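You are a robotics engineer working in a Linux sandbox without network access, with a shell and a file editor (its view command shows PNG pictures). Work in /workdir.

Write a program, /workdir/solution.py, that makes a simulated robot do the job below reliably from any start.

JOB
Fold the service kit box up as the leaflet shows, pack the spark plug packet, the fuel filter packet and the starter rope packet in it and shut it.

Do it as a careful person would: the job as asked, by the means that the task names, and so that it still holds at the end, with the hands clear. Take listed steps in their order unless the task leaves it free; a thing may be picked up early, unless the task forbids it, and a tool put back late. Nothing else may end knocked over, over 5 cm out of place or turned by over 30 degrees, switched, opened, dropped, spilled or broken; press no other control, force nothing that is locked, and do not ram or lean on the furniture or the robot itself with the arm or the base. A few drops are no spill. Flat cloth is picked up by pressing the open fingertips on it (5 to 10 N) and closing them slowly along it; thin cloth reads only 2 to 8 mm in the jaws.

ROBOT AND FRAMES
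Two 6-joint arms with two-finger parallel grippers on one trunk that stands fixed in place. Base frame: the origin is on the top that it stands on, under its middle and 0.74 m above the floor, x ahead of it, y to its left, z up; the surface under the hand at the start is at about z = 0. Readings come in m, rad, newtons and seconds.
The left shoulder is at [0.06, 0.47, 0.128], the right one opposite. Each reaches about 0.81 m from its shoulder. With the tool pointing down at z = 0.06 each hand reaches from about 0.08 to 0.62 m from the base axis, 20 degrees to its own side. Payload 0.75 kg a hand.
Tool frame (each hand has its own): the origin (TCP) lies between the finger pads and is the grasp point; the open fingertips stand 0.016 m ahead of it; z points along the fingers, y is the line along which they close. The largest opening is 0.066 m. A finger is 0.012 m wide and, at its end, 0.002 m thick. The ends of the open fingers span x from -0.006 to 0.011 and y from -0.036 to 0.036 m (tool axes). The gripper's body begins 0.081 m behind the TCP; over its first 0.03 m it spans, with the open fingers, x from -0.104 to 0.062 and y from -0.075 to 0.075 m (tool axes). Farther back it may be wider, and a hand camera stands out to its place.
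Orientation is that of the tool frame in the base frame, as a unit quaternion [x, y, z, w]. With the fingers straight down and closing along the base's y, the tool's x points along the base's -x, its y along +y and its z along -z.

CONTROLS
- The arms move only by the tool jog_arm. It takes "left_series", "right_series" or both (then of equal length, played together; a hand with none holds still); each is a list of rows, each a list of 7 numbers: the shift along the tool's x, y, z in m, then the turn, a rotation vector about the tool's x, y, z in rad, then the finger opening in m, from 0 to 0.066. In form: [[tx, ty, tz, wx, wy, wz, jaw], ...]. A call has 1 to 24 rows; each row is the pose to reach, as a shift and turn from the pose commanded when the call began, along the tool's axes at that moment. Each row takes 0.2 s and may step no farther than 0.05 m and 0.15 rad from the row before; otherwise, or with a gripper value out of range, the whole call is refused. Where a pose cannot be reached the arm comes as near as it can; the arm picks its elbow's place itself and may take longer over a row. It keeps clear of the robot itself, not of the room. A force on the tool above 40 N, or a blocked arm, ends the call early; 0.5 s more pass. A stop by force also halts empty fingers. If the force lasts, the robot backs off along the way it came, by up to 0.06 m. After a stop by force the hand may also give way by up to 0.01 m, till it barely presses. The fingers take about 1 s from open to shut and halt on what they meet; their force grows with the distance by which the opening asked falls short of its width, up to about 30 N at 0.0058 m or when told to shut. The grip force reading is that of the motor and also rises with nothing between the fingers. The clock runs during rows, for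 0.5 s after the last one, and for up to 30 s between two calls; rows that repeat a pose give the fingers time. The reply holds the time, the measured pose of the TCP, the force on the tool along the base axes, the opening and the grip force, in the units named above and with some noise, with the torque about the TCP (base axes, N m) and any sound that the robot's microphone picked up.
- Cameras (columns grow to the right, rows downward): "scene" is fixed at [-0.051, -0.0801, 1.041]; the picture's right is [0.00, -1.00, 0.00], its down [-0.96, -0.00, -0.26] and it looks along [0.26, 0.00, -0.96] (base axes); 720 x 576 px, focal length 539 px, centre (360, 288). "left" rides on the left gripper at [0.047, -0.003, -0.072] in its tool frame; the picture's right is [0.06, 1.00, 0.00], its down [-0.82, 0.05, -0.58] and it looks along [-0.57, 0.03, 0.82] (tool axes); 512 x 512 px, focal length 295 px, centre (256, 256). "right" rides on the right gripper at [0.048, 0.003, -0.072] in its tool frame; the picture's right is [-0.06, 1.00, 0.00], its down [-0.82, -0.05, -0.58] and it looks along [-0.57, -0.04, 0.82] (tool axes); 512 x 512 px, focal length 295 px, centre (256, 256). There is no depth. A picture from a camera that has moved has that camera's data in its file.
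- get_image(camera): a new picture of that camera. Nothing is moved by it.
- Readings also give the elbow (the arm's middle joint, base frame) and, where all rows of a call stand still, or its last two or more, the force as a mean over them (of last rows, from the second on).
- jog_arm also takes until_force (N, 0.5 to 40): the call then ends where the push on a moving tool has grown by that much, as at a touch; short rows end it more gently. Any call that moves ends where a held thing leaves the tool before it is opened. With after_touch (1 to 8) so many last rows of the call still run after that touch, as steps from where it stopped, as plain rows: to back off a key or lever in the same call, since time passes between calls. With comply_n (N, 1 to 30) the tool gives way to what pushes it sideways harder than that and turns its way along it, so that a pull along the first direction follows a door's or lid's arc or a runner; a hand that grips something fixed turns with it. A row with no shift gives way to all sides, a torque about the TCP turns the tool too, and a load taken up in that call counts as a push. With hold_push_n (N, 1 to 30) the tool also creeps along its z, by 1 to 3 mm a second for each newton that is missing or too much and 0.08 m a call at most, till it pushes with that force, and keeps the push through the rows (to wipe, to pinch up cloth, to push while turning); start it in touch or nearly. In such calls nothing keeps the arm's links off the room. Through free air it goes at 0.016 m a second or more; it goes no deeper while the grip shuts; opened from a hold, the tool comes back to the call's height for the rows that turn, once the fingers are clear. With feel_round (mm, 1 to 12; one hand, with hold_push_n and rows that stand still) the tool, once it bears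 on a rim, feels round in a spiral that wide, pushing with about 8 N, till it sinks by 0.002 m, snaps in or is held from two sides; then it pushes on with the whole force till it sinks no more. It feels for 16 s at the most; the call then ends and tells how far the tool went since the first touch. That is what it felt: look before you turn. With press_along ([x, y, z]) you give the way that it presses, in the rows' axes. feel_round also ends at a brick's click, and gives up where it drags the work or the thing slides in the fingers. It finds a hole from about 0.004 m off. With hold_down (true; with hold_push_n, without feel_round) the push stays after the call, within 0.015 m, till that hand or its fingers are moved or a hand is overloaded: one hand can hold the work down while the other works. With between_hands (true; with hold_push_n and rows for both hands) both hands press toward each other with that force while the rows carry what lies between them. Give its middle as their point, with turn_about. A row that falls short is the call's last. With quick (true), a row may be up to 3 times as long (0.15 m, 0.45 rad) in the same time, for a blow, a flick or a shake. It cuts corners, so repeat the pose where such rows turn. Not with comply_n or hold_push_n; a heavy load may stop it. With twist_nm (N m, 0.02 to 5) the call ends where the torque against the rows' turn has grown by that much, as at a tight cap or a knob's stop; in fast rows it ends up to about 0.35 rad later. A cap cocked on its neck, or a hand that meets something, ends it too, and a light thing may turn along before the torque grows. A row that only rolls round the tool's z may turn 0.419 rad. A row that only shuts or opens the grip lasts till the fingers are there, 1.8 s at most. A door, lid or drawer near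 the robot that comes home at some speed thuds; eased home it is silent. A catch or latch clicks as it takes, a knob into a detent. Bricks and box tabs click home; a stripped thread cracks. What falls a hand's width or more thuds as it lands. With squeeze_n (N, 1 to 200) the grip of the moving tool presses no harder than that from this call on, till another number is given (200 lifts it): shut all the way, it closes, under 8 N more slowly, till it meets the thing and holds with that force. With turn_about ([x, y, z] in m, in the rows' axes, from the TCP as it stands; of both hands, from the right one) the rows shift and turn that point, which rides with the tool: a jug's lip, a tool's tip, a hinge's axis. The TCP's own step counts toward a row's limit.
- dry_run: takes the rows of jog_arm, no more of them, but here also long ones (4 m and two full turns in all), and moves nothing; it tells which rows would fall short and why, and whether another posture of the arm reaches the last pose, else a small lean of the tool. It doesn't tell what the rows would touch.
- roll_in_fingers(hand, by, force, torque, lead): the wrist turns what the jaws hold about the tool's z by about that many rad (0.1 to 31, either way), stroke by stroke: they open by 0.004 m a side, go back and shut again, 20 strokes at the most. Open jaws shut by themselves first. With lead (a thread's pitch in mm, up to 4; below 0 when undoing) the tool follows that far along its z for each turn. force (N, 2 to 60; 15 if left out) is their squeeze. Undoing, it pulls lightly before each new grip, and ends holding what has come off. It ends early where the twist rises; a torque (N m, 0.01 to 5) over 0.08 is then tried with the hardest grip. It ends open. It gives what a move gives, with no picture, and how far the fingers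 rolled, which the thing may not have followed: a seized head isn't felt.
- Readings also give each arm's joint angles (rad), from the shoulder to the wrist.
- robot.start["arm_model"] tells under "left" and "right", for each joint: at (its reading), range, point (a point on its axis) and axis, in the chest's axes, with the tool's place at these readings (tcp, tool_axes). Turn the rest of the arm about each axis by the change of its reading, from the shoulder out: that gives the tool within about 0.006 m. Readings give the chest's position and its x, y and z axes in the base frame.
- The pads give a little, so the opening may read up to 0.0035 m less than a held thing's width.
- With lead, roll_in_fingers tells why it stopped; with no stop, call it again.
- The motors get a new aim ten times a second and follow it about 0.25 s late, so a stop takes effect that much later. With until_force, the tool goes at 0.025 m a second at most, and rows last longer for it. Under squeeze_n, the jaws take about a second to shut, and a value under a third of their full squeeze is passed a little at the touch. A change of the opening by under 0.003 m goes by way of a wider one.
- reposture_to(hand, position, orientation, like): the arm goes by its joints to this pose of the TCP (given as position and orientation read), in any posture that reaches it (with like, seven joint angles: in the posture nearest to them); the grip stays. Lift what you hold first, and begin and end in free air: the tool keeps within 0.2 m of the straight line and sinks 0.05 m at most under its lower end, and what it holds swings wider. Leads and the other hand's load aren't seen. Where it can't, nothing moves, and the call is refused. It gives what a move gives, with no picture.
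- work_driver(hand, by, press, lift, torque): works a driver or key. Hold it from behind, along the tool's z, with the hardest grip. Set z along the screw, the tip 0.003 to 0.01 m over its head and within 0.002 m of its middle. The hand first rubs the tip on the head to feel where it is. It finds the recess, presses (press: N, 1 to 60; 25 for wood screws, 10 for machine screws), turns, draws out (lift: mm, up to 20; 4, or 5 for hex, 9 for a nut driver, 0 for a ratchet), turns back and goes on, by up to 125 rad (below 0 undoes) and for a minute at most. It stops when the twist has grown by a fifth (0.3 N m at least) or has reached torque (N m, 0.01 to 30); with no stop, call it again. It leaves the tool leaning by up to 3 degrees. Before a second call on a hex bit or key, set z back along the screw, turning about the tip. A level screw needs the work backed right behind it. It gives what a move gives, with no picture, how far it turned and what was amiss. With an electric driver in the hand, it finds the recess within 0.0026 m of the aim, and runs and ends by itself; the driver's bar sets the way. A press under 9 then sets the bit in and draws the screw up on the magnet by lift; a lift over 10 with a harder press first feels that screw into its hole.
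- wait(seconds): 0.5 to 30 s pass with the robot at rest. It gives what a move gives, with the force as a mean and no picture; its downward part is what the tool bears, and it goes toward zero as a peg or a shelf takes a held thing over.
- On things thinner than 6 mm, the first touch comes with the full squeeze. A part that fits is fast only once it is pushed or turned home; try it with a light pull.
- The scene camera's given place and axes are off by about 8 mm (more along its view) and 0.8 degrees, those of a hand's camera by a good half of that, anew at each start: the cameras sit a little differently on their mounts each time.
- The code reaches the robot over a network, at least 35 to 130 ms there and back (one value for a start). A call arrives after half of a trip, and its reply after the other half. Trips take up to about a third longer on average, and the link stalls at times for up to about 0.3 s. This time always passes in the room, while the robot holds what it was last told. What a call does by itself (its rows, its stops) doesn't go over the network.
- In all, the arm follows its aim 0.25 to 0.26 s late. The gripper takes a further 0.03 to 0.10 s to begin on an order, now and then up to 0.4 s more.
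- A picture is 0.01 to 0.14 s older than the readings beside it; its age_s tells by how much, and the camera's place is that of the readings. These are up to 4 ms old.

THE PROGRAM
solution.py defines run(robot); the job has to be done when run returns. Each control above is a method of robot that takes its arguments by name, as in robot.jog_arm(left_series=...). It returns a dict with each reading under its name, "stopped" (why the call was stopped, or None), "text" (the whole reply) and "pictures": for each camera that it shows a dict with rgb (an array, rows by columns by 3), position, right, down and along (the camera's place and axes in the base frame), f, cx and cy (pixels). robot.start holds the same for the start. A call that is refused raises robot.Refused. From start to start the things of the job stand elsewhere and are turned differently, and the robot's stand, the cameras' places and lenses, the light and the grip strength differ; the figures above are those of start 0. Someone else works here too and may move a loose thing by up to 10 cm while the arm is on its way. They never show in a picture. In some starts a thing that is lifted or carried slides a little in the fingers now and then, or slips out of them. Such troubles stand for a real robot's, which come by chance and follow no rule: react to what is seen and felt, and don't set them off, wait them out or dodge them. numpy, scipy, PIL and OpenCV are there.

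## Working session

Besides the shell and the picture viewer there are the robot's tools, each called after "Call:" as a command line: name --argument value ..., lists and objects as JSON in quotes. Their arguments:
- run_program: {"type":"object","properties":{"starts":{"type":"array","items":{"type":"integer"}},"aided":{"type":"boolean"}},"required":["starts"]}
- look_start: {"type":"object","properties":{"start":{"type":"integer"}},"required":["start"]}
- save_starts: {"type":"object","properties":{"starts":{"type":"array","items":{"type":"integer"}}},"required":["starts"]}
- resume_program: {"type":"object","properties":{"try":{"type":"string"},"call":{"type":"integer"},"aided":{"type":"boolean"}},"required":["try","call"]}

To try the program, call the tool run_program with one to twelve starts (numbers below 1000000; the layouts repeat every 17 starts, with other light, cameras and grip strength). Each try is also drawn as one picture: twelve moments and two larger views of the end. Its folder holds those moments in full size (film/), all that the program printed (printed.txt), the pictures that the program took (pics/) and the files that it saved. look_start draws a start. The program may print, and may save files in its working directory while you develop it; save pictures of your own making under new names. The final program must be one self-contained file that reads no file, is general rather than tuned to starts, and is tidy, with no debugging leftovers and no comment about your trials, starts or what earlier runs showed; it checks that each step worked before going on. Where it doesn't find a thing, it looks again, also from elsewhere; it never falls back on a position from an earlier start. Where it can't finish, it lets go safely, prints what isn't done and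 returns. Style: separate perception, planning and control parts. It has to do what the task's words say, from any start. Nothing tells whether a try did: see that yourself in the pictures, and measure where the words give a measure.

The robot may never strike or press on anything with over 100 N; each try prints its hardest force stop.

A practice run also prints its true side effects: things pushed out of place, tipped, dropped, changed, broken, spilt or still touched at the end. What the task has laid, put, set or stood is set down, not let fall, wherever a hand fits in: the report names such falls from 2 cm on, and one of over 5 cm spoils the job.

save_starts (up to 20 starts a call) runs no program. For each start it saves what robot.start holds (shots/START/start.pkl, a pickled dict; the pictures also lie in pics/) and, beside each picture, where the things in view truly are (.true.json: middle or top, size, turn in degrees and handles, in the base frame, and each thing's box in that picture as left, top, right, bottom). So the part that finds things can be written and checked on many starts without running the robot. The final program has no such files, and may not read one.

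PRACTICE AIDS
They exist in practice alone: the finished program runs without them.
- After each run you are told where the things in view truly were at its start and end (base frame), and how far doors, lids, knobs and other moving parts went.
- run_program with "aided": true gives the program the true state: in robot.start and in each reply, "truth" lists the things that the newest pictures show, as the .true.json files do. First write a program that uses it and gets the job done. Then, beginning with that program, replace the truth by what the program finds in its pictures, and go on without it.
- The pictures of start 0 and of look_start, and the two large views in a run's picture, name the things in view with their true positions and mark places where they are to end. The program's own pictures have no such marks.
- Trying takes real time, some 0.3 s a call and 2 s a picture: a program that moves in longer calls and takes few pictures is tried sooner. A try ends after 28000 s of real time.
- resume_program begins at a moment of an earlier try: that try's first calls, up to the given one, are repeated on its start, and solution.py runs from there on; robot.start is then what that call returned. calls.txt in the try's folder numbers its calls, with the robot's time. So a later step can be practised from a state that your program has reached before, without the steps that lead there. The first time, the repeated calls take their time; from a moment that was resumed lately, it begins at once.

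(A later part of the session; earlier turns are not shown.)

```bash
cd /workdir; cat src/40_planner.py
```

```text
# ======================================================================================
# Planning: who does a stroke from where, and how the arms and the carton get there
# ======================================================================================


class Room:
    """What stands on the table besides the carton."""

    # upright cylinders (x, y, radius, height): the camera mast, and each arm's column and foot plate
    MAST = [(0, 0, 0.048, 0.04), (-0.005, 0, 0.033, 1.0)]
    BASES = [(0.06, y, r, h) for y in (-0.47, 0.47) for r, h in ((0.075, 0.17), (0.115, 0.025))]

    def __init__(self):
        self.leaflet, self.trinkets, self.packets = None, [], {}

    def packet_balls(self, names):
        balls = [np.zeros((0, 4))]
        for name in names:
            length, width, height = PACKETS[name]
            grid = itertools.product(*[np.linspace(-1, 1, int(side / 0.012) + 1) * (side / 2 - 0.008) for side in (length, width)])
            balls.append(balls_of(transform(table_pose(*self.packets[name]), lifted(np.array(list(grid)), height / 2)), 0.0115))
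        return np.vstack(balls)

    def clearance(self, balls, bases=True):
        """Least gap between each group of balls (..., n, 4) and all that must stay untouched."""
        x, y, z, radius = np.moveaxis(balls, -1, 0)
        gaps = np.ones(x.shape)
        for cx, cy, r, height in self.MAST + self.BASES * bases + [(*place, 0.025, 0.025) for place in self.trinkets]:
            gaps = np.minimum(gaps, np.maximum(np.hypot(x - cx, y - cy) - r, z - height))
        (width, depth, height), local = LEAFLET, transform(inverse(table_pose(*self.leaflet)), balls[..., :3])
        face = np.maximum((z * depth - (local[..., 1] + depth / 2) * height) / np.hypot(depth, height),
                          np.maximum(z - height, local[..., 1] - depth / 2 - 0.03))
        end = np.abs(local[..., 0]) - width / 2
        gaps = np.minimum(gaps, np.where((face > 0) & (end > 0), np.hypot(face, end), np.maximum(face, end)))
        return (gaps - radius).min(-1)


Keys = namedtuple("Keys", "poses jaws forces stages held")


def key_poses(legs, last):
    """A few waypoints that stand for a whole stroke, each with the number of the carton's shape at that moment
    and whether the other hand is holding then."""
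    keys, held = [], True
    for name, leg in legs.items():
        if name == "back":      # retraces the work
            continue
        held &= name != "tuck"
        stages = np.linspace(*{"work": (0, last - 1), "tuck": (last, last), "leave": (last, last)}.get(name, (0, 0)), len(leg))
        for point, stage in zip(leg, stages):
            move = point.pose - keys[-1][0] if keys else np.ones((4, 4))
            if (point is leg[-1] or np.linalg.norm(move[:3, 3]) > 0.028 or np.abs(move[:3, :3]).max() > 0.45
                    or np.linalg.norm(point.force - keys[-1][2]) > 7):
                keys.append((*point, round(stage), held))
    return Keys(*(np.array(column) for column in zip(*keys)))


def as_commanded(balls, forces):
    """A working gripper's balls (keys, n, 4), and the same about as they lie towards the holding one in the
    commanded poses, which is where the robot checks them."""
    shift = forces * [0.0018, 0.0018, 0.0008] + 0.025 * EZ
    return np.concatenate([balls, balls + lifted(shift, 0.0)[:, None]]).reshape(-1, 4)


def gap_between_arms(hand, joints, jaws, forces, holder):
    """Least gap between a working arm and the holding arm with the joint angles holder, as they are and as commanded."""
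    other = OTHER[hand]
    gaps = [gap_between(arm_balls(hand, joints, jaws), arm_balls(other, holder, 0.0)).min() + 0.005]
    for q, jaw, force in zip(joints, jaws, forces):
        gaps.append(gap_between(arm_balls(hand, q + joint_yield(hand, q, force), jaw),
                                arm_balls(other, holder + joint_yield(other, holder, bracing(force)), 0.0)))
    return min(gaps) - 0.005


def hold_poses(points):
    """Ways to press the shut fingertips on each of the points, and their costs."""
    poses, costs = [], []
    for lean, bearings in ((0, 1), (22, 8), (38, 12), (52, 12)):
        for bearing, roll in itertools.product(np.arange(bearings) * 2 * np.pi / bearings, np.arange(4) * np.pi / 2):
            axes = rotation(bearing * EZ) @ rotation((180 + lean) * DEG * EY) @ rotation(roll * EZ)
            poses += [tool_at(point + tip_drop(axes) * EZ, axes) for point in points]
            costs += [lean / 400] * len(points)
    return np.array(poses), np.array(costs)


Stance = namedtuple("Stance", "score hand stroke hold")
HOVER = 0.04


class Choices:
    """A step's strokes and holds, rated as far as that does not depend on where the carton lies.
    Ratings are 1 with all the wanted margins and 0 where something touches or a joint is at its limit."""

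    def __init__(self, step):
        self.step = step
        shapes = [carton_balls(shape) for shape in step.shapes]
        card = np.vstack(shapes[:-1])
        card = card[np.unique(np.round(card[:, :3] / 0.006), axis=0, return_index=True)[1]]
        bystanders = carton_balls(step.shapes[0], set(PANELS) - step.touched)
        self.keys = [key_poses(stroke.legs, len(shapes) - 1) for stroke in step.strokes]
        swept = [gripper_balls(keys.poses, keys.jaws) for keys in self.keys]
        self.stroke_costs = np.array([stroke.cost for stroke in step.strokes])
        self.stroke_ratings = np.array([min(self._off_table(path).min(), gap_between(path[:, ABOVE_TIPS], bystanders).min() + 0.004,
                                            *(gap_between(balls[ABOVE_FINGERS], shapes[stage]) for balls, stage in zip(path, keys.stages)))
                                        for path, keys in zip(swept, self.keys)]) / 0.008
        if len(step.hold_points):
            holds, costs = hold_poses(step.hold_points)
            balls = gripper_balls(holds, np.zeros(len(holds)))
            ratings = np.minimum(self._off_table(balls), gap_between(balls[:, ABOVE_TIPS], card) + 0.002) / 0.008
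            keep = ratings > 0.3
            self.holds, self.hold_costs, self.hold_ratings = holds[keep], costs[keep], ratings[keep]
            self.pair_ratings = np.array([np.minimum(gap_between(balls[keep], as_commanded(path[keys.held], keys.forces[keys.held])) / 0.02,
                                                     self._steadiness(keys)) for path, keys in zip(swept, self.keys)])

    def _steadiness(self, keys):
        """Rating of each hold by the moment with which the stroke would spin the carton about it."""
        levers = (keys.poses @ np.r_[TIP, 1])[:, None, :3] - (self.holds @ np.r_[TIP, 1])[:, :3]
        return (0.95 - np.abs(np.cross(levers, keys.forces[:, None])[keys.held, :, 2]).max(0)) / 0.55

    @staticmethod
    def _off_table(balls):
        return (balls[..., ABOVE_FINGERS, 2] - balls[..., ABOVE_FINGERS, 3]).min(-1) - CARD


class Planner:
    PARKED = {hand: tool_at([0.25, 0.47 * s, 0.19], tool_axes(-EZ, EY)) for hand, s in (("left", 1), ("right", -1))}
    GRID = np.arange(0.06, 0.421, 0.02), np.arange(-0.32, 0.141, 0.02), np.arange(-180, 180, 10) * DEG
    JOINT_STEP = np.array([0.07, 0.07, 0.08, 0.11, 0.11, 0.13])
    ENOUGH = 0.4

    def __init__(self, room, estimator):
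        self.room, self.estimator = room, estimator
        self.places = np.stack(np.meshgrid(*self.GRID, indexing="ij"), -1).reshape(-1, 3)

    def reach(self, hand, poses, jaws, forces=None):
        """Rating of each path of tool poses (..., n, 4, 4) by joint limits, by the forces to exert and by the room."""
        q = solve_joints(hand, poses)
        ratings = joint_margin(q - self.estimator.offsets(hand)).min(-1) / 0.2
        if q.shape[-2] > 1:
            ratings[np.abs(np.diff(q, axis=-2)).max((-1, -2)) > 2.5] = -1
        # with the elbow nearly straight or nearly shut, the joints' friction reads as so much force that little is left to work with
        ratings = np.minimum(ratings, np.interp(q[..., 2] - ELBOW_SET, np.array([10, 55, 125, 155]) * DEG, [0, 1, 1, 0]).min(-1))
        good = ratings > 0
        if good.any() and forces is not None and forces.any():
            ratings[good] = np.minimum(ratings[good], (42 - push_reading(hand, q[good], forces[good]).max(-1)) / 10)
        if good.any():
            balls = arm_balls(hand, q[good], np.broadcast_to(jaws, q.shape[:-1])[good])
            ratings[good] = np.minimum(ratings[good], self.room.clearance(balls).min(-1) / 0.02)
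        return np.minimum(ratings, 1)

    def _scores(self, choices, cartons, hand):
        """Scores by carton pose, stroke and hold, with this hand doing the stroke."""
        strokes = np.stack([self.reach(hand, cartons[:, None] @ keys.poses, keys.jaws, keys.forces @ np.swapaxes(cartons[:, :3, :3], 1, 2))
                            if rating > 0 else -np.ones(len(cartons)) for keys, rating in zip(choices.keys, choices.stroke_ratings)], 1)
        strokes = np.minimum(strokes, choices.stroke_ratings)
        if not len(choices.step.hold_points):
            return (strokes - choices.stroke_costs)[..., None]
        holds, useful = -np.ones((len(cartons), len(choices.holds))), strokes.max(1) > 0
        holds[useful] = self.reach(OTHER[hand], (cartons[useful, None] @ choices.holds)[:, :, None], 0.0)
        ratings = np.minimum(np.minimum(strokes[:, :, None], choices.pair_ratings), np.minimum(holds, choices.hold_ratings)[:, None])
        return ratings - choices.stroke_costs[:, None] - choices.hold_costs

    def survey(self, choices, places):
        """The best score of a step at each of these places of the carton, before the arms are checked against each other."""
        if not len(places):
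            return np.zeros(0)
        parts = np.array_split(table_pose(*places.T), 1 + len(places) // 25)
        return np.concatenate([np.max([self._scores(choices, part, hand).max((1, 2)) for hand in HANDS], 0) for part in parts])

    def stance(self, choices, carton, held=None):
        """The best hand, stroke and hold for a step; held is the hand and hold already in place, which is liked."""
        best, card = Stance(-1, None, None, None), carton_balls(choices.step.shapes[0], table=carton)
        for hand in HANDS:
            scores = self._scores(choices, carton[None], hand)[0]
            if not len(choices.step.hold_points):
                best = max(best, Stance(scores.max(), hand, choices.step.strokes[scores.argmax()], None), key=lambda s: s.score)
                continue
            if held and held[0] == OTHER[hand]:
                scores[:, np.abs(choices.holds - held[1]).max((1, 2)) < 1e-6] += 0.1
            for index in np.argsort(-scores, axis=None)[:200]:
                i, j = np.unravel_index(index, scores.shape)
                if scores[i, j] <= max(best.score, 0):
                    break
                poses, jaws, forces = (part[choices.keys[i].held] for part in choices.keys[i][:3])
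                holder = solve_joints(OTHER[hand], carton @ choices.holds[j])
                gap = gap_between_arms(hand, solve_joints(hand, carton @ poses), jaws, forces @ carton[:3, :3].T, holder)
                score = min(scores[i, j], gap / 0.02)
                if score > max(best.score, 0) and self._way_in(hand, carton @ poses[0], np.vstack([arm_balls(OTHER[hand], holder, 0.0), card])):
                    best = Stance(score, hand, choices.step.strokes[i], choices.holds[j])
        return best

    def _way_in(self, hand, T, obstacles):
        ends = solve_joints(hand, np.array([self.PARKED[hand], T]))
        return self.transit(hand, *ends, [JAW_OPEN], obstacles, patience=0) is not None

    # ---- sliding the carton ----

    def carton_clearance(self, angles, places):
        """Gap between the carton and the room at each place; flat card may lie under an arm's foot plate."""
        rim = carton_rim(angles)
        rim = rim[np.unique(np.round(rim / [0.03, 0.03, 1]), axis=0, return_index=True)[1]]
        standing, gaps = rim[:, 2] > 2 * CARD, []
        for part in np.array_split(table_pose(*places.T), 1 + len(places) // 1000):
            balls = balls_of(rim @ np.swapaxes(part[:, :3, :3], 1, 2) + part[:, None, :3, 3], 0.006)
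            gap = self.room.clearance(balls, bases=False)
            gaps.append(np.minimum(gap, self.room.clearance(balls[:, standing])) if standing.any() else gap)
        return np.concatenate(gaps)

    @staticmethod
    def effort(move):
        return np.linalg.norm(move * [1, 1, 0.2], axis=-1)

    def slides(self, angles, start):
        """Cost of sliding the carton from start to each of self.places, their clearances, and each one's predecessor."""
        shape, gaps = tuple(len(axis) for axis in self.GRID), self.carton_clearance(angles, self.places)
        toll = 1 + np.clip((0.03 - gaps) / 0.015, 0, None) ** 2 + 300 * (gaps < -0.008)
        index, spacing = np.arange(len(gaps)).reshape(shape), np.array([axis[1] - axis[0] for axis in self.GRID])
        padded, links = np.pad(np.pad(index, [(0, 0), (0, 0), (1, 1)], "wrap"), [(1, 1), (1, 1), (0, 0)], constant_values=-1), []
        for move in itertools.product((-1, 0, 1), repeat=3):
            neighbour = padded[tuple(slice(1 + d, 1 + d + n) for d, n in zip(move, shape))]
            a, b = index[neighbour >= 0], neighbour[neighbour >= 0]
            links.append((self.effort(spacing * move) * (toll[a] + toll[b]) / 2, a, b))
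        away = self.effort(self.moves(start, self.places))
        near = np.argsort(away)[:10]
        links.append(((away[near] + 1e-4) * toll[near], np.full(len(near), len(gaps)), near))
        costs, a, b = (np.concatenate(part) for part in zip(*links))
        costs, before = csgraph.dijkstra(csr_matrix((costs, (a, b)), (len(gaps) + 1,) * 2), indices=len(gaps), return_predecessors=True)
        return costs[:-1], gaps, before[:-1]

    @staticmethod
    def moves(start, places):
        moves = places - start
        moves[..., 2] = wrap(moves[..., 2])
        return moves

    def route(self, angles, start, goal):
        """Places in small steps along which the carton slides from start to the place numbered goal."""
        before, chain = self.slides(angles, start)[2], [goal]
        while before[chain[-1]] < len(before):
            chain.append(before[chain[-1]])
        chain = np.vstack([start, self.places[chain[::-1]]])
        chain[:, 2] = np.unwrap(chain[:, 2])
        gaps, route, i = self.carton_clearance(angles, chain), [chain[:1]], 0
        while i < len(chain) - 1:
            for j in range(len(chain) - 1, i, -1):
                line = np.linspace(chain[i], chain[j], 2 + int(self.effort(chain[j] - chain[i]) / 0.012))[1:]
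                if j == i + 1 or self.carton_clearance(angles, line).min() > min(gaps[i:j + 1].min() - 0.002, 0.025):
                    break
            route.append(line)
            i = j
        return np.vstack(route)

    def best_place(self, angles, start, groups, shunned=()):
        """The place from which the most of the coming work can be done. groups holds the tasks in the order in which
        they are due, each task a list of Choices; gives the place's number, or None if it allows no task of the first group."""
        costs, gaps, _ = self.slides(angles, start)
        usable = (gaps > 0.008) & (costs < 8)
        for place in shunned:
            usable &= self.effort(self.moves(place, self.places)) > 0.04
        candidates = np.flatnonzero(usable)
        draw = np.random.default_rng(len(shunned)).random(len(candidates))
        candidates = candidates[np.argsort(draw * (0.5 + costs[candidates]))[:420]]
        values = -0.9 * np.sqrt(costs[candidates]) + np.minimum(gaps[candidates], 0.04) * 10
        running = np.ones(len(candidates), bool)
        for number, group in enumerate(groups):
            places, done = self.places[candidates[running]], []
            for task in group:
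                scores = np.ones(len(places))
                for choices in task:
                    alive = scores > self.ENOUGH
                    scores[alive] = np.minimum(scores[alive], self.survey(choices, places[alive]))
                done.append(scores > self.ENOUGH)
                values[running] += np.where(done[-1], 2 * np.minimum(scores, 0.9) if number == 0 else 0.7 * scores, 0)
            if number == 0:
                values[~np.any(done, 0)] = -np.inf
            running[running] = np.all(done, 0)
            running &= values >= np.sort(values)[-60:][0]
            if not running.any():
                break
        return candidates[values.argmax()] if len(values) and np.isfinite(values.max()) else None

    def slide_grip(self, angles, route):
        """The hand and handle that take the carton farthest along the route, and the number of its places that they cover."""
        cartons, card, best = table_pose(*route.T), carton_balls(angles), (0, None, None, 0)
        for handle in handles(angles):
            poses = np.array([handle.hover.pose, handle.grip.pose])
            if gap_between(gripper_balls(poses, [handle.grip.jaw] * 2)[:, ABOVE_FINGERS], card).min() < 0.005:
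                continue
            for hand in HANDS:
                ratings = np.minimum.accumulate(self.reach(hand, cartons[:, None] @ poses, handle.hover.jaw))
                jumps = np.abs(np.diff(solve_joints(hand, cartons @ poses[1]), axis=0)).max(1) > 1
                count = int(((ratings > 0.2) & (np.r_[0, np.cumsum(jumps)] == 0)).sum())
                value = (count - 1) * (1 + ratings[count - 1] - handle.cost)
                if count > 1 and value > best[0]:
                    best = value, hand, handle, count
        return best[1:]

    # ---- free moves ----

    def transit(self, hand, start, goal, jaws, obstacles, patience=200):
        """Joint rows from start to goal that keep clear of the room, the table and the obstacles (balls); None if there are none."""
        def above(q, height):
            T = raised(forward(hand, q), height)
            T[:2, 3] += 0.3 * height * unit(SHOULDER[hand][:2] - T[:2, 3])
            up = solve_joints(hand, T)
            up[5] = q[5] + wrap(up[5] - q[5])
            return np.clip(up, JOINT_LOW + 0.1, JOINT_HIGH - 0.1) if height else q

        def rated(corners):
            rows = np.vstack([np.linspace(a, b, 2 + int(np.max(np.abs(b - a) / self.JOINT_STEP)))[1:]
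                              for a, b in zip(corners, corners[1:]) if b is not a])
            balls = arm_balls(hand, np.vstack([start, (np.vstack([start, rows[:-1]]) + rows) / 2, rows]), max(jaws))
            gaps = np.minimum(np.minimum(self.room.clearance(balls), gap_between(balls, obstacles)),
                              (balls[..., 2] - balls[..., 3]).min(1))
            blocked = gaps.min() < min(0.006, gaps[0] - 0.002, gaps[-1] - 0.002)
            return np.inf if blocked else len(rows) + 30 * (np.clip(1 - gaps / 0.028, 0, 1) ** 2).sum(), rows

        heights = (0, 0.05, 0.11, 0.2)
        tries = [rated([start, above(start, a), above(goal, b), goal]) for a, b in itertools.product(heights, heights) if abs(a - b) < 0.12]
        draw, parked = np.random.default_rng(0), solve_joints(hand, self.PARKED[hand])
        while len(tries) < patience and (min(cost for cost, _ in tries) == np.inf or 13 < len(tries) < 40):
            ends = [above(q, draw.choice(heights[:3])) for q in (start, goal)]
            via = draw.dirichlet([1, 1, 1]) @ [*ends, parked] + draw.normal(0, 0.2, 6)
            tries.append(rated([start, ends[0], above(via, 0.01 + 0.2 * draw.random()), ends[1], goal]))
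        cost, rows = min(tries, key=lambda found: found[0])
        return rows if cost < np.inf else None
```

```bash
cd /workdir; cat src/50_servo.py src/60_job.py; cat dev/x.py dev/w.py dev/h.py
```

```text
# ======================================================================================
# Control: the arms
# ======================================================================================


class Trouble(Exception):
    """A step did not work."""


class Arm:
    """One arm's latest readings, its last command, and a learnt model of how it trails commands."""

    def __init__(self, hand):
        self.hand = hand
        self.command, self.jaw_command = None, JAW_OPEN
        self.exact = False              # whether the command is known, not guessed
        self.heading = np.zeros(6)
        self.aim = None                 # the last waypoint that was asked for
        # per joint: lag by friction (rad) and sag per unit of gravity torque (rad per N m)
        self.trail = np.array([[2.4, 0], [17.5, -3.6], [7, -1.9], [2, -20], [3, -16], [4, 0]]) / 1000
        self.trail_spread = np.array([np.diag([a, b]) ** 2.0 for a, b in
                                      np.array([[1, 0], [3, 0.5], [2, 0.5], [1, 8], [1, 6], [1.5, 0]]) / 1000])

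    def read(self, reply):
        self.read_pose = pose(reply[self.hand + "_position"],
                              Rotation.from_quat(reply[self.hand + "_orientation"]).as_matrix())
        self.read_joints = np.delete(reply[self.hand + "_joint angles"], 2)
        self.jaw = reply[self.hand + "_grip_width"]
        self.force = np.array(reply[self.hand + "_contact_force"])

    def lead(self, joints, heading):
        """How far the command must lie beyond joints for the arm to get there."""
        return self.trail[:, 0] * heading + self.trail[:, 1] * gravity_torque(self.hand, joints)

    def learn(self, moving):
        """Refine the trailing model, or else the guess at the command, from where the joints that were moving have come to rest."""
        lag = solve_joints(self.hand, self.command) - self.read_joints
        if not self.exact:
            self.command = forward(self.hand, self.read_joints + np.where(moving, self.lead(self.read_joints, self.heading), lag))
            return
        for j, terms in enumerate(np.column_stack([self.heading, gravity_torque(self.hand, self.read_joints)])):
            if moving[j]:
                gain = self.trail_spread[j] @ terms / (terms @ self.trail_spread[j] @ terms + 0.002 ** 2)
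                self.trail[j] += gain * np.clip(lag[j] - terms @ self.trail[j], -0.006, 0.006)
                self.trail_spread[j] -= np.outer(gain, terms @ self.trail_spread[j])


class Servo:
    """Moves the true tool poses along given paths, allowing for joint offsets, friction and sag."""

    ROWS = 24
    SAFE_READING = 34       # N; the robot stops at 40

    def __init__(self, robot, estimator):
        self.robot, self.estimator = robot, estimator
        self.arms = {hand: Arm(hand) for hand in HANDS}
        self.clicks = 0
        self.carrying = False       # otherwise it is no harm when card slides out of the fingers
        self._read(robot.start)
        for hand in HANDS:
            self.guess_command(hand)

    def _read(self, reply):
        self.reply = reply
        self.clicks += str(reply.get("heard")).count("click")
        for arm in self.arms.values():
            arm.read(reply)

    def guess_command(self, hand):
        """The command of an arm that was told to stay where it was, and has since sagged until friction held it."""
        arm = self.arms[hand]
        sag = arm.lead(arm.read_joints, 0)
        lead = np.sign(sag) * np.maximum(np.abs(sag) - arm.trail[:, 0], 0)
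        arm.command, arm.exact = forward(hand, arm.read_joints + lead), False

    def joints(self, hand):
        return solve_joints(hand, self.tool(hand))

    def tool(self, hand):
        arm = self.arms[hand]
        return self.estimator.corrected(hand, arm.read_joints, arm.read_pose)

    def view(self, camera, picture=None):
        picture = picture or self.robot.get_image(camera=camera)["pictures"][camera]
        if camera == "scene":
            return View(camera, picture)
        arm = self.arms[camera]
        return View(camera, picture, arm.read_joints, arm.read_pose, arm.jaw)

    def wait(self, seconds):
        self._read(self.robot.wait(seconds=seconds))

    def synchronise(self, hand):
        """Rows count from the commanded pose, which a stop leaves unknown; naming a pose outright, in free air, mends that."""
        arm = self.arms[hand]
        if arm.exact:
            return
        self.guess_command(hand)
        T = raised(arm.command, 0.004)
        try:
            self._read(self.robot.reposture_to(hand=hand, position=T[:3, 3].tolist(), like=np.insert(arm.read_joints, 2, 0).tolist(),
                                               orientation=Rotation.from_matrix(T[:3, :3]).as_quat().tolist()))
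            arm.command, arm.exact = T, True
        except self.robot.Refused:
            pass

    def _targets(self, hand, path, onward):
        """Commanded poses, jaw openings and joint headings that make the arm pass through path."""
        arm, offsets, rows = self.arms[hand], self.estimator.offsets(hand), []
        before = anchor = solve_joints(hand, arm.aim.pose) - offsets if onward else arm.read_joints
        heading = arm.heading
        for joints, jaw, force in path:
            yielding, joints = joint_yield(hand, joints, force), joints - offsets
            change = joints - anchor
            moving = np.abs(change) > 0.0012
            heading, anchor = np.where(moving, np.sign(change), heading), np.where(moving, joints, anchor)
            if np.abs(joints - before).max() < 1e-5:
                heading = np.where(np.abs(yielding) > 0.002, np.sign(yielding), heading)
            if force.any():
                shares = np.linspace(1, 0.3, 15)
                readings = np.linalg.norm(np.outer(shares, force) + friction_force(hand, joints, heading), axis=1)
                yielding = yielding * shares[np.argmin(np.maximum(readings, self.SAFE_READING))]
            rows.append((forward(hand, joints + arm.lead(joints, heading) + yielding), jaw, heading, np.abs(change) > 0.004))
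            before = joints
        return rows

    def _play(self, targets, options):
        """Send the targets, cut into rows of allowed length, in as few calls as may be."""
        commands, rows = {hand: self.arms[hand].command for hand in targets}, []
        for k in range(max(map(len, targets.values()))):
            due = {hand: path[min(k, len(path) - 1)] for hand, path in targets.items()}
            steps = np.array([pose_step(commands[hand], due[hand][0]) for hand in due])
            parts = int((np.linalg.norm(steps.reshape(-1, 2, 3), axis=2) / [0.048, 0.145]).max()) + 1
            rows += [{hand: (blend(commands[hand], target[0], (i + 1) / parts), *target[1:3]) for hand, target in due.items()}
                     for i in range(parts)]
            commands = {hand: target[0] for hand, target in due.items()}
        while rows:
            batch, rows = rows[:self.ROWS], rows[self.ROWS:]
            self._read(self.robot.jog_arm(**options, **{
                hand + "_series": [[*pose_step(self.arms[hand].command, row[hand][0]).tolist(), float(row[hand][1])] for row in batch]
                for hand in targets}))
            for hand, row in batch[-1].items():
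                self.arms[hand].command, self.arms[hand].jaw_command, self.arms[hand].heading = row
            stop = self.reply["stopped"] or next((key for key in self.reply if "out of reach" in key), None)
            if stop:
                for hand in targets:
                    self.guess_command(hand)
                if "left the tool" not in stop or self.carrying:
                    raise Trouble("the arm %s" % stop)
                rows = batch[min(int(re.search(r"row (\d+)", stop).group(1)), len(batch)) - 1:] + rows

    def follow(self, paths, free=False, onward=False, **options):
        """Play {hand: [(true joint angles, jaw, force to exert), ...]}, one entry a row; free says that nothing is touched."""
        targets = {hand: self._targets(hand, path, onward) for hand, path in paths.items()}
        for hand, path in paths.items():
            self.arms[hand].aim = Waypoint(forward(hand, path[-1][0]), *path[-1][1:])
        self._play(targets, options)
        if free:
            for hand, rows in targets.items():
                self.arms[hand].learn(rows[-1][3])

    def straight(self, hand, waypoints, step=0.02, turn=0.1, start=None):
        """Rows along straight tool moves through waypoints."""
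        last, path = start or Waypoint(self.tool(hand), self.arms[hand].jaw_command), []
        for point in waypoints:
            point = Waypoint(*point)
            point = point._replace(jaw=last.jaw if point.jaw is None else point.jaw)
            move = pose_step(last.pose, point.pose)
            n = max(1, int(np.ceil(max(np.linalg.norm(move[:3]) / step, np.linalg.norm(move[3:]) / turn,
                                       abs(point.jaw - last.jaw) / 0.012, np.linalg.norm(point.force - last.force) / 6))))
            path += [(solve_joints(hand, blend(last.pose, point.pose, t)), last.jaw + t * (point.jaw - last.jaw),
                      last.force + t * (point.force - last.force)) for t in np.arange(1, n + 1) / n]
            last = point
        return path

    def move(self, hand, waypoints, step=0.02, turn=0.1, free=False, onward=False, braced=False, **options):
        """onward goes on from the last waypoint, not from where the tool is; braced has the other hand, which is
        pressing down, push against this one's sideways forces."""
        paths = {hand: self.straight(hand, waypoints, step, turn, self.arms[hand].aim if onward else None)}
        if braced:
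            T, jaw, _ = self.arms[OTHER[hand]].aim
            paths[OTHER[hand]] = [(solve_joints(OTHER[hand], T), jaw, bracing(force)) for _, _, force in paths[hand]]
        self.follow(paths, free, onward, **options)

    def settle(self, hand, T, within=0.0012):
        """Correct what is left of the error at T, in free air."""
        for _ in range(3):
            if np.linalg.norm(self.tool(hand)[:3, 3] - T[:3, 3]) < within:
                return
            self.move(hand, [(T, None)])

    def grip(self, hand, jaw, **options):
        arm = self.arms[hand]
        self._play({hand: [(arm.command, jaw, arm.heading)] * 2}, options)


# ======================================================================================
# Control: the job
# ======================================================================================


class Worker:
    """Moves the hands about the room and does single steps on the carton."""

    def __init__(self, robot):
        self.estimator, self.room = Estimator(), Room()
        self.servo, self.planner = Servo(robot, self.estimator), Planner(self.room, self.estimator)
        self.angles = dict(FLAT)
        self.held = None            # the hand that presses the carton down, and its pose on the carton

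    @property
    def carton(self):
        return self.estimator.carton

    # ---- free moves ----

    def obstacles(self, hand):
        other = OTHER[hand]
        return np.vstack([carton_balls(self.angles, table=self.carton), self.room.packet_balls(self.room.packets),
                          arm_balls(other, self.servo.joints(other), self.servo.arms[other].jaw)])

    def go(self, hand, point, may_park=True):
        """Take a hand through free air to a waypoint; the other hand makes room if it has to."""
        arm, goal, other = self.servo.arms[hand], solve_joints(hand, point.pose), OTHER[hand]
        self.servo.synchronise(hand)
        may_park = may_park and not (self.held and self.held[0] == other)
        if may_park and gap_between(arm_balls(hand, goal, JAW_OPEN), arm_balls(other, self.servo.joints(other), JAW_OPEN)) < 0.03:
            self.park(other)
        rows = self.planner.transit(hand, self.servo.joints(hand), goal, (arm.jaw, point.jaw), self.obstacles(hand))
        if rows is None and may_park:
            self.park(other)
            rows = self.planner.transit(hand, self.servo.joints(hand), goal, (arm.jaw, point.jaw), self.obstacles(hand))
        if rows is None:
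            raise Trouble("the %s hand has no free way" % hand)
        self.servo.follow({hand: [(q, point.jaw, NO_FORCE) for q in rows]}, free=True)

    def park(self, hand):
        if self.held and self.held[0] == hand:
            self.let_go()
        if np.abs(self.servo.tool(hand) - Planner.PARKED[hand]).max() > 0.08:
            self.go(hand, Waypoint(Planner.PARKED[hand], JAW_OPEN), may_park=False)

    def play(self, hand, waypoints, step=0.01, **options):
        braced = bool(self.held) and self.held[0] != hand and options.get("onward", False)
        self.servo.move(hand, placed(self.carton, waypoints), step, 0.14, braced=braced, **options)

    # ---- holding the carton down ----

    def press(self, hand, point):
        """Touch down lightly, then press from the height that was felt; gives the waypoint at that height."""
        self.play(hand, [Waypoint(raised(point.pose, 0.007), point.jaw), Waypoint(point.pose, point.jaw),
                         Waypoint(point.pose, point.jaw, -5 * EZ)], 0.006)
        felt = self.servo.tool(hand)[2, 3] - point.pose[2, 3]
        if felt > 0.008:
            raise Trouble("the %s hand came down on something" % hand)
        point = point._replace(pose=raised(point.pose, felt))
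        self.play(hand, [point._replace(force=-5 * EZ), point], onward=True)
        return point

    def hold(self, hand, T):
        self.go(hand, Waypoint(self.carton @ raised(T, HOVER), 0.045))
        self.look(hand)
        self.play(hand, [Waypoint(raised(T, 0.014), 0.0)], free=True)
        self.press(hand, Waypoint(T, 0.0, bracing(NO_FORCE)))
        self.held = hand, T

    def let_go(self):
        if self.held:
            hand, self.held = self.held[0], None
            here = self.servo.tool(hand)
            self.servo.move(hand, [(here, None), (raised(here, HOVER), None)], 0.012)

    # ---- strokes ----

    def perform(self, step, stance):
        hand, legs = stance.hand, stance.stroke.legs
        if not (self.held and self.held[0] != hand and np.allclose(self.held[1], stance.hold)):
            self.let_go()
            self.park(hand)
            self.hold(OTHER[hand], stance.hold)
        self.go(hand, placed(self.carton, legs["hover"])[0])
        self.look(hand)
        getattr(self, "_" + step.kind)(hand, legs)
        self.angles = dict(step.shapes[-1])

    def _lift(self, hand, legs):
        self.play(hand, legs["hover"] + legs["reach"][:1])
        self.play(hand, legs["reach"][1:], 0.003, onward=True)
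        self.note(hand, legs["reach"][-1])
        self.play(hand, legs["work"], onward=True)
        self.note(hand, legs["work"][-1])
        self.play(hand, legs["leave"], onward=True)

    def _fold(self, hand, legs):
        self.play(hand, legs["reach"])
        self.play(hand, legs["work"], 0.006, onward=True)
        self.note(hand, legs["work"][-1])
        self.play(hand, legs["back"] + legs["leave"], onward=True)

    def _ear(self, hand, legs):
        self.play(hand, legs["reach"])
        self.servo.grip(hand, 0.0, squeeze_n=12)
        self.play(hand, legs["work"])
        self.note(hand, legs["work"][-1])
        self.play(hand, legs["back"], onward=True)
        self.play(hand, legs["leave"], squeeze_n=200)

    def _roll(self, hand, legs):
        self.play(hand, legs["reach"])
        self.play(hand, legs["work"], 0.004, onward=True)
        self.servo.grip(hand, 0.0)
        self.note(hand, legs["work"][-1])
        self.play(hand, legs["leave"])

    def _shut(self, hand, legs):
        self.play(hand, legs["reach"])
        self.play(hand, legs["work"], onward=True)
        self.let_go()
        self.play(hand, legs["tuck"], 0.005, onward=True)
        self.note(hand, legs["tuck"][-1])
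        self.play(hand, legs["leave"], onward=True)

    # ---- sliding the carton ----

    def slide(self, goal):
        """Slide the carton to the planner's place number goal, in legs with a look after each."""
        self.let_go()
        for _ in range(16):
            here = table_place(self.carton)
            route = self.planner.route(self.angles, here, goal)
            efforts = np.r_[0, np.cumsum(self.planner.effort(np.diff(route, axis=0)))]
            if efforts[-1] < 0.02:
                return
            room = self.planner.carton_clearance(self.angles, route[efforts < 0.2]).min()
            hand, handle, count = self.planner.slide_grip(self.angles, route[efforts < np.interp(room, [0.01, 0.05], [0.11, 0.22])])
            if hand is None:
                raise Trouble("no hand can slide the carton")
            self.park(OTHER[hand])
            self.go(hand, placed(self.carton, [handle.hover])[0])
            self.look(hand)
            self._drag(hand, handle, route[:count] + np.outer(np.linspace(1, 0, count), Planner.moves(here, table_place(self.carton))))
            self.look(hand)

    def _drag(self, hand, handle, route):
        grip = handle.grip
        if handle.pinch:
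            self.play(hand, [grip])
            self.servo.grip(hand, 0.0)
            carried = Waypoint(raised(grip.pose, 0.002), 0.0)
        else:
            carried = self.press(hand, grip)
        self.servo.move(hand, [placed(T, [carried])[0] for T in table_pose(*route.T)], 0.014, 0.1, onward=True)
        self.estimator.place_carton(table_place(self.servo.tool(hand) @ inverse(grip.pose)), 0.008, 0.05)
        self.play(hand, [Waypoint(grip.pose, grip.jaw), handle.hover], 0.012)


from w import *
def wrist_force(S,hand):
    a=S.arms[hand]; q=a.read_joints
    tau=(solve_joints(hand,a.command)-q-a.trail[:,1]*gravity_torque(hand,q))*JOINT_STIFFNESS
    J=np.stack([joint_yield(hand,q,e)*JOINT_STIFFNESS for e in np.eye(3)],1); w=1/(a.trail[:,0]*JOINT_STIFFNESS+.1)
    return np.linalg.lstsq(J*w[:,None],tau*w,rcond=None)[0]
class X(DW):
    def note(s,hand,p,tag=''):
        a=s.servo.arms[hand]; C=s.carton; t=inverse(C)@s.servo.tool(hand); s.pic(hand); R=C[:3,:3].T
        h=s.held and 'hold %s |F|%.0f'%(((transform(inverse(C)@s.servo.tool(s.held[0]),TIP)-transform(s.held[1],TIP))*1e3).round(),np.linalg.norm(s.servo.arms[s.held[0]].force))
        s.state('  err %s f %s |F|%.0f w %.1f %s'%((transform(t,TIP)-transform(p.pose,TIP))*1e3,(R@wrist_force(s.servo,hand)).round(),np.linalg.norm(a.force),a.jaw*1e3,h))
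# dev wrapper round Worker: truth-aided look, notes, snapshots
from h import *
import json
pl=lambda t:np.array([*t['centre'][:2],t['yaw']*DEG])
class DW(Worker):
    def __init__(s,robot,snap=None,save=True):
        st=pickle.load(open('/workdir/runs/%s/snap%d.pkl'%snap,'rb')) if snap else None
        s.r=Proxy(robot,st['n'] if st else 0); Worker.__init__(s,s.r); s.save=save
        if st:
            s.estimator.__dict__.update(st['E']); s.angles=st['ang']; s.r.truth=st['truth']; s.held=st.get('held'); s.room.__dict__.update(st.get('room',{}))
            for h in HANDS: s.servo.arms[h].__dict__.update(st['arms'][h],exact=st['arms'][h].get('exact',True))
        T=s.r.truth
        if s.room.leaflet is None:
            s.room.leaflet=pl(T['box leaflet']); s.room.trinkets=[t['centre'][:2] for k,t in T.items() if 'spray' in k]
            s.room.packets={k:pl(T[k+' packet']) for k in PACKETS if k+' packet' in T}
    def snap(s,tag=''):
        pickle.dump(dict(n=s.r.n,E=s.estimator.__dict__,ang=s.angles,held=s.held,room=s.room.__dict__,truth=s.r.truth,arms={h:s.servo.arms[h].__dict__ for h in HANDS}),open('snap%d.pkl'%s.r.n,'wb')); print('SNAP',s.r.n,tag)
    def tang(s):
        a=dict(s.angles)
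        for k,t in s.r.truth.items():
            if 'now' in t and t['n']==s.r.n: a[k.replace('lid wing','wing').replace('lid flap','flap')]=t['now']*DEG
        return a
    def state(s,tag=''):
        b=s.r.truth['service kit box']
        print(s.r.n,tag,'box',b['centre'],b['yaw'],b['tilt'],' '.join('%s=%.0f'%(SHORT(k),t['now']) for k,t in s.r.truth.items() if 'now' in t and abs(t['now'])>1 and t['n']==s.r.n))
    def pic(s,cam):
        v=s.servo.view(cam)
        if s.save: pickle.dump(dict(v={k:x for k,x in v.__dict__.items() if k not in('tan','robot')},E=s.estimator.__dict__,ang=s.tang(),believed=dict(s.angles),truth=s.r.truth),open('v%03d_%s.pkl'%(s.r.n,cam),'wb'))
        return v
    def look(s,hand,quiet=True):
        v=s.pic(hand); s.angles=s.tang(); E=s.estimator; E.loosen_carton(.003,.024)
        f=E.observe_carton(v,s.angles,PANELS)
        if f is None: E.place_carton(pl(s.r.truth['service kit box']),.003,.02); f=E.observe_carton(v,s.angles,PANELS); print('   refit',f and f[2:])
        if not quiet: s.state('look')
    def note(s,hand,p,tag=''):
        a=s.servo.arms[hand]; C=s.carton; t=inverse(C)@s.servo.tool(hand); s.pic(hand)
        s.state('  err %s F %s w %.1f'%((transform(t,TIP)-transform(p.pose,TIP))*1e3,(C[:3,:3].T@a.force).round(),a.jaw*1e3))
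    def do(s,mk,name,later=()):
        for k in range(3):
            ch=Choices(mk(s.angles,name)); st=s.planner.stance(ch,s.carton,s.held)
            if st.score>.4: break
            g=s.planner.best_place(s.angles,table_place(s.carton),[[[ch]]]+list(later)); print('slide to',s.planner.places[g]*[1e3,1e3,1/DEG]); s.slide(g); s.state('slid')
        print('==',ch.step.kind,name,st.hand,'score %.2f cost %.2f'%(st.score,st.stroke.cost),'hold',None if st.hold is None else (transform(st.hold,TIP)[:2]*1e3,(st.hold[:3,2]*100).round()))
        s.perform(ch.step,st); s.look(st.hand,False)
# dev harness: proxy that logs, keeps truth, and snapshots state for resume
import sys,pickle,os,time,glob
from core import *
np.set_printoptions(precision=1,suppress=True,linewidth=220)
class Proxy:
    def __init__(s,r,n=0):
        s._r=r; s.start=r.start; s.Refused=r.Refused; s.n=n; s.truth={}; s.log=open('log.pkl','ab'); s.take(r.start)
    def take(s,r):
        for t in r.get('truth') or []: s.truth[t['name'].replace('service kit box ','')]=dict(t,n=s.n)
    def __getattr__(s,name):
        def f(**k):
            s.n+=1; r=getattr(s._r,name)(**k); s.take(r)
            for key in r:
                if not key.startswith(('left_','right_','chest')) and 'joints allow' not in key and 'stops so far' not in key and not key.startswith('stopped') and key not in('stopped','text','t','truth','pictures','taken'): print('   [%d]'%s.n,key,r[key])
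            if r['stopped']: print('   [%d] STOP'%s.n,r['stopped'])
            pickle.dump((s.n,name,k,{a:b for a,b in r.items() if a not in('pictures','text')}),s.log); s.log.flush()
            if name=='get_image':
                s.lastpic=(s.n,k['camera'])
                cv2.imwrite('c%03d_%s.png'%s.lastpic,r['pictures'][k['camera']]['rgb'][:,:,::-1])
            return r
        return f
SHORT=lambda k:''.join(w[0] for w in k.split()).upper() if ' ' in k else k
class Dev:
    def __init__(s,robot,snap=None):
        st=pickle.load(open('/workdir/runs/%s/snap%d.pkl'%snap,'rb')) if snap else None
        s.r=Proxy(robot,st['n'] if st else 0); s.E=Estimator(); s.S=Servo(s.r,s.E); s.ang=dict(FLAT); s.x={}
        if st:
            s.E.__dict__.update(st['E']); s.ang=st['ang']; s.x=st['x']; s.r.truth=st['truth']
            for h in HANDS: s.S.arms[h].__dict__.update(st['arms'][h])
    def snap(s,tag=''):
        pickle.dump(dict(n=s.r.n,E=s.E.__dict__,ang=s.ang,x=s.x,truth=s.r.truth,arms={h:s.S.arms[h].__dict__ for h in HANDS}),open('snap%d.pkl'%s.r.n,'wb')); print('SNAP',s.r.n,tag)
    def tbox(s):
        b=s.r.truth['service kit box']; return [*b['centre'][:2],b['yaw']*DEG]
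    def tang(s):
        for k,t in s.r.truth.items():
            if 'now' in t: s.ang[k.replace('lid wing','wing').replace('lid flap','flap')]=t['now']*DEG
    def state(s,tag=''):
        b=s.r.truth['service kit box']
        print(s.r.n,tag,'box',b['centre'],b['yaw'],b['tilt'],' '.join('%s%s=%.0f'%('' if t['n']==s.r.n else '~',SHORT(k),t['now']) for k,t in s.r.truth.items() if 'now' in t and abs(t['now'])>1))
    def see(s,cam,tag='',names=None,loose=.003):
        v=s.S.view(cam); s.tang(); s.E.loosen_carton(loose,loose*8)
        f=s.E.observe_carton(v,s.ang,names or PANELS)
        pickle.dump(dict(v={k:x for k,x in v.__dict__.items() if k not in('tan','robot')},E=s.E.__dict__,ang=dict(s.ang),truth=s.r.truth),open('v%03d_%s.pkl'%(s.r.n,cam),'wb'))
        s.state('%s fit=%s'%(tag,f and '%d/%.2f'%f[2:])); return v
    def show(s,h,T=None,tag='',side=0):
        a=s.S.arms[h]; t=s.S.tool(h); tip=transform(inverse(s.E.carton)@t,fingertip(side,a.jaw))
        print(s.r.n,tag,h[0],'tip',tip*1e3,*(['err',(t-T)[:3,3]*1e3] if T is not None else []),'F',s.E.carton[:3,:3].T@a.force,'w %.1f'%(a.jaw*1e3))
```

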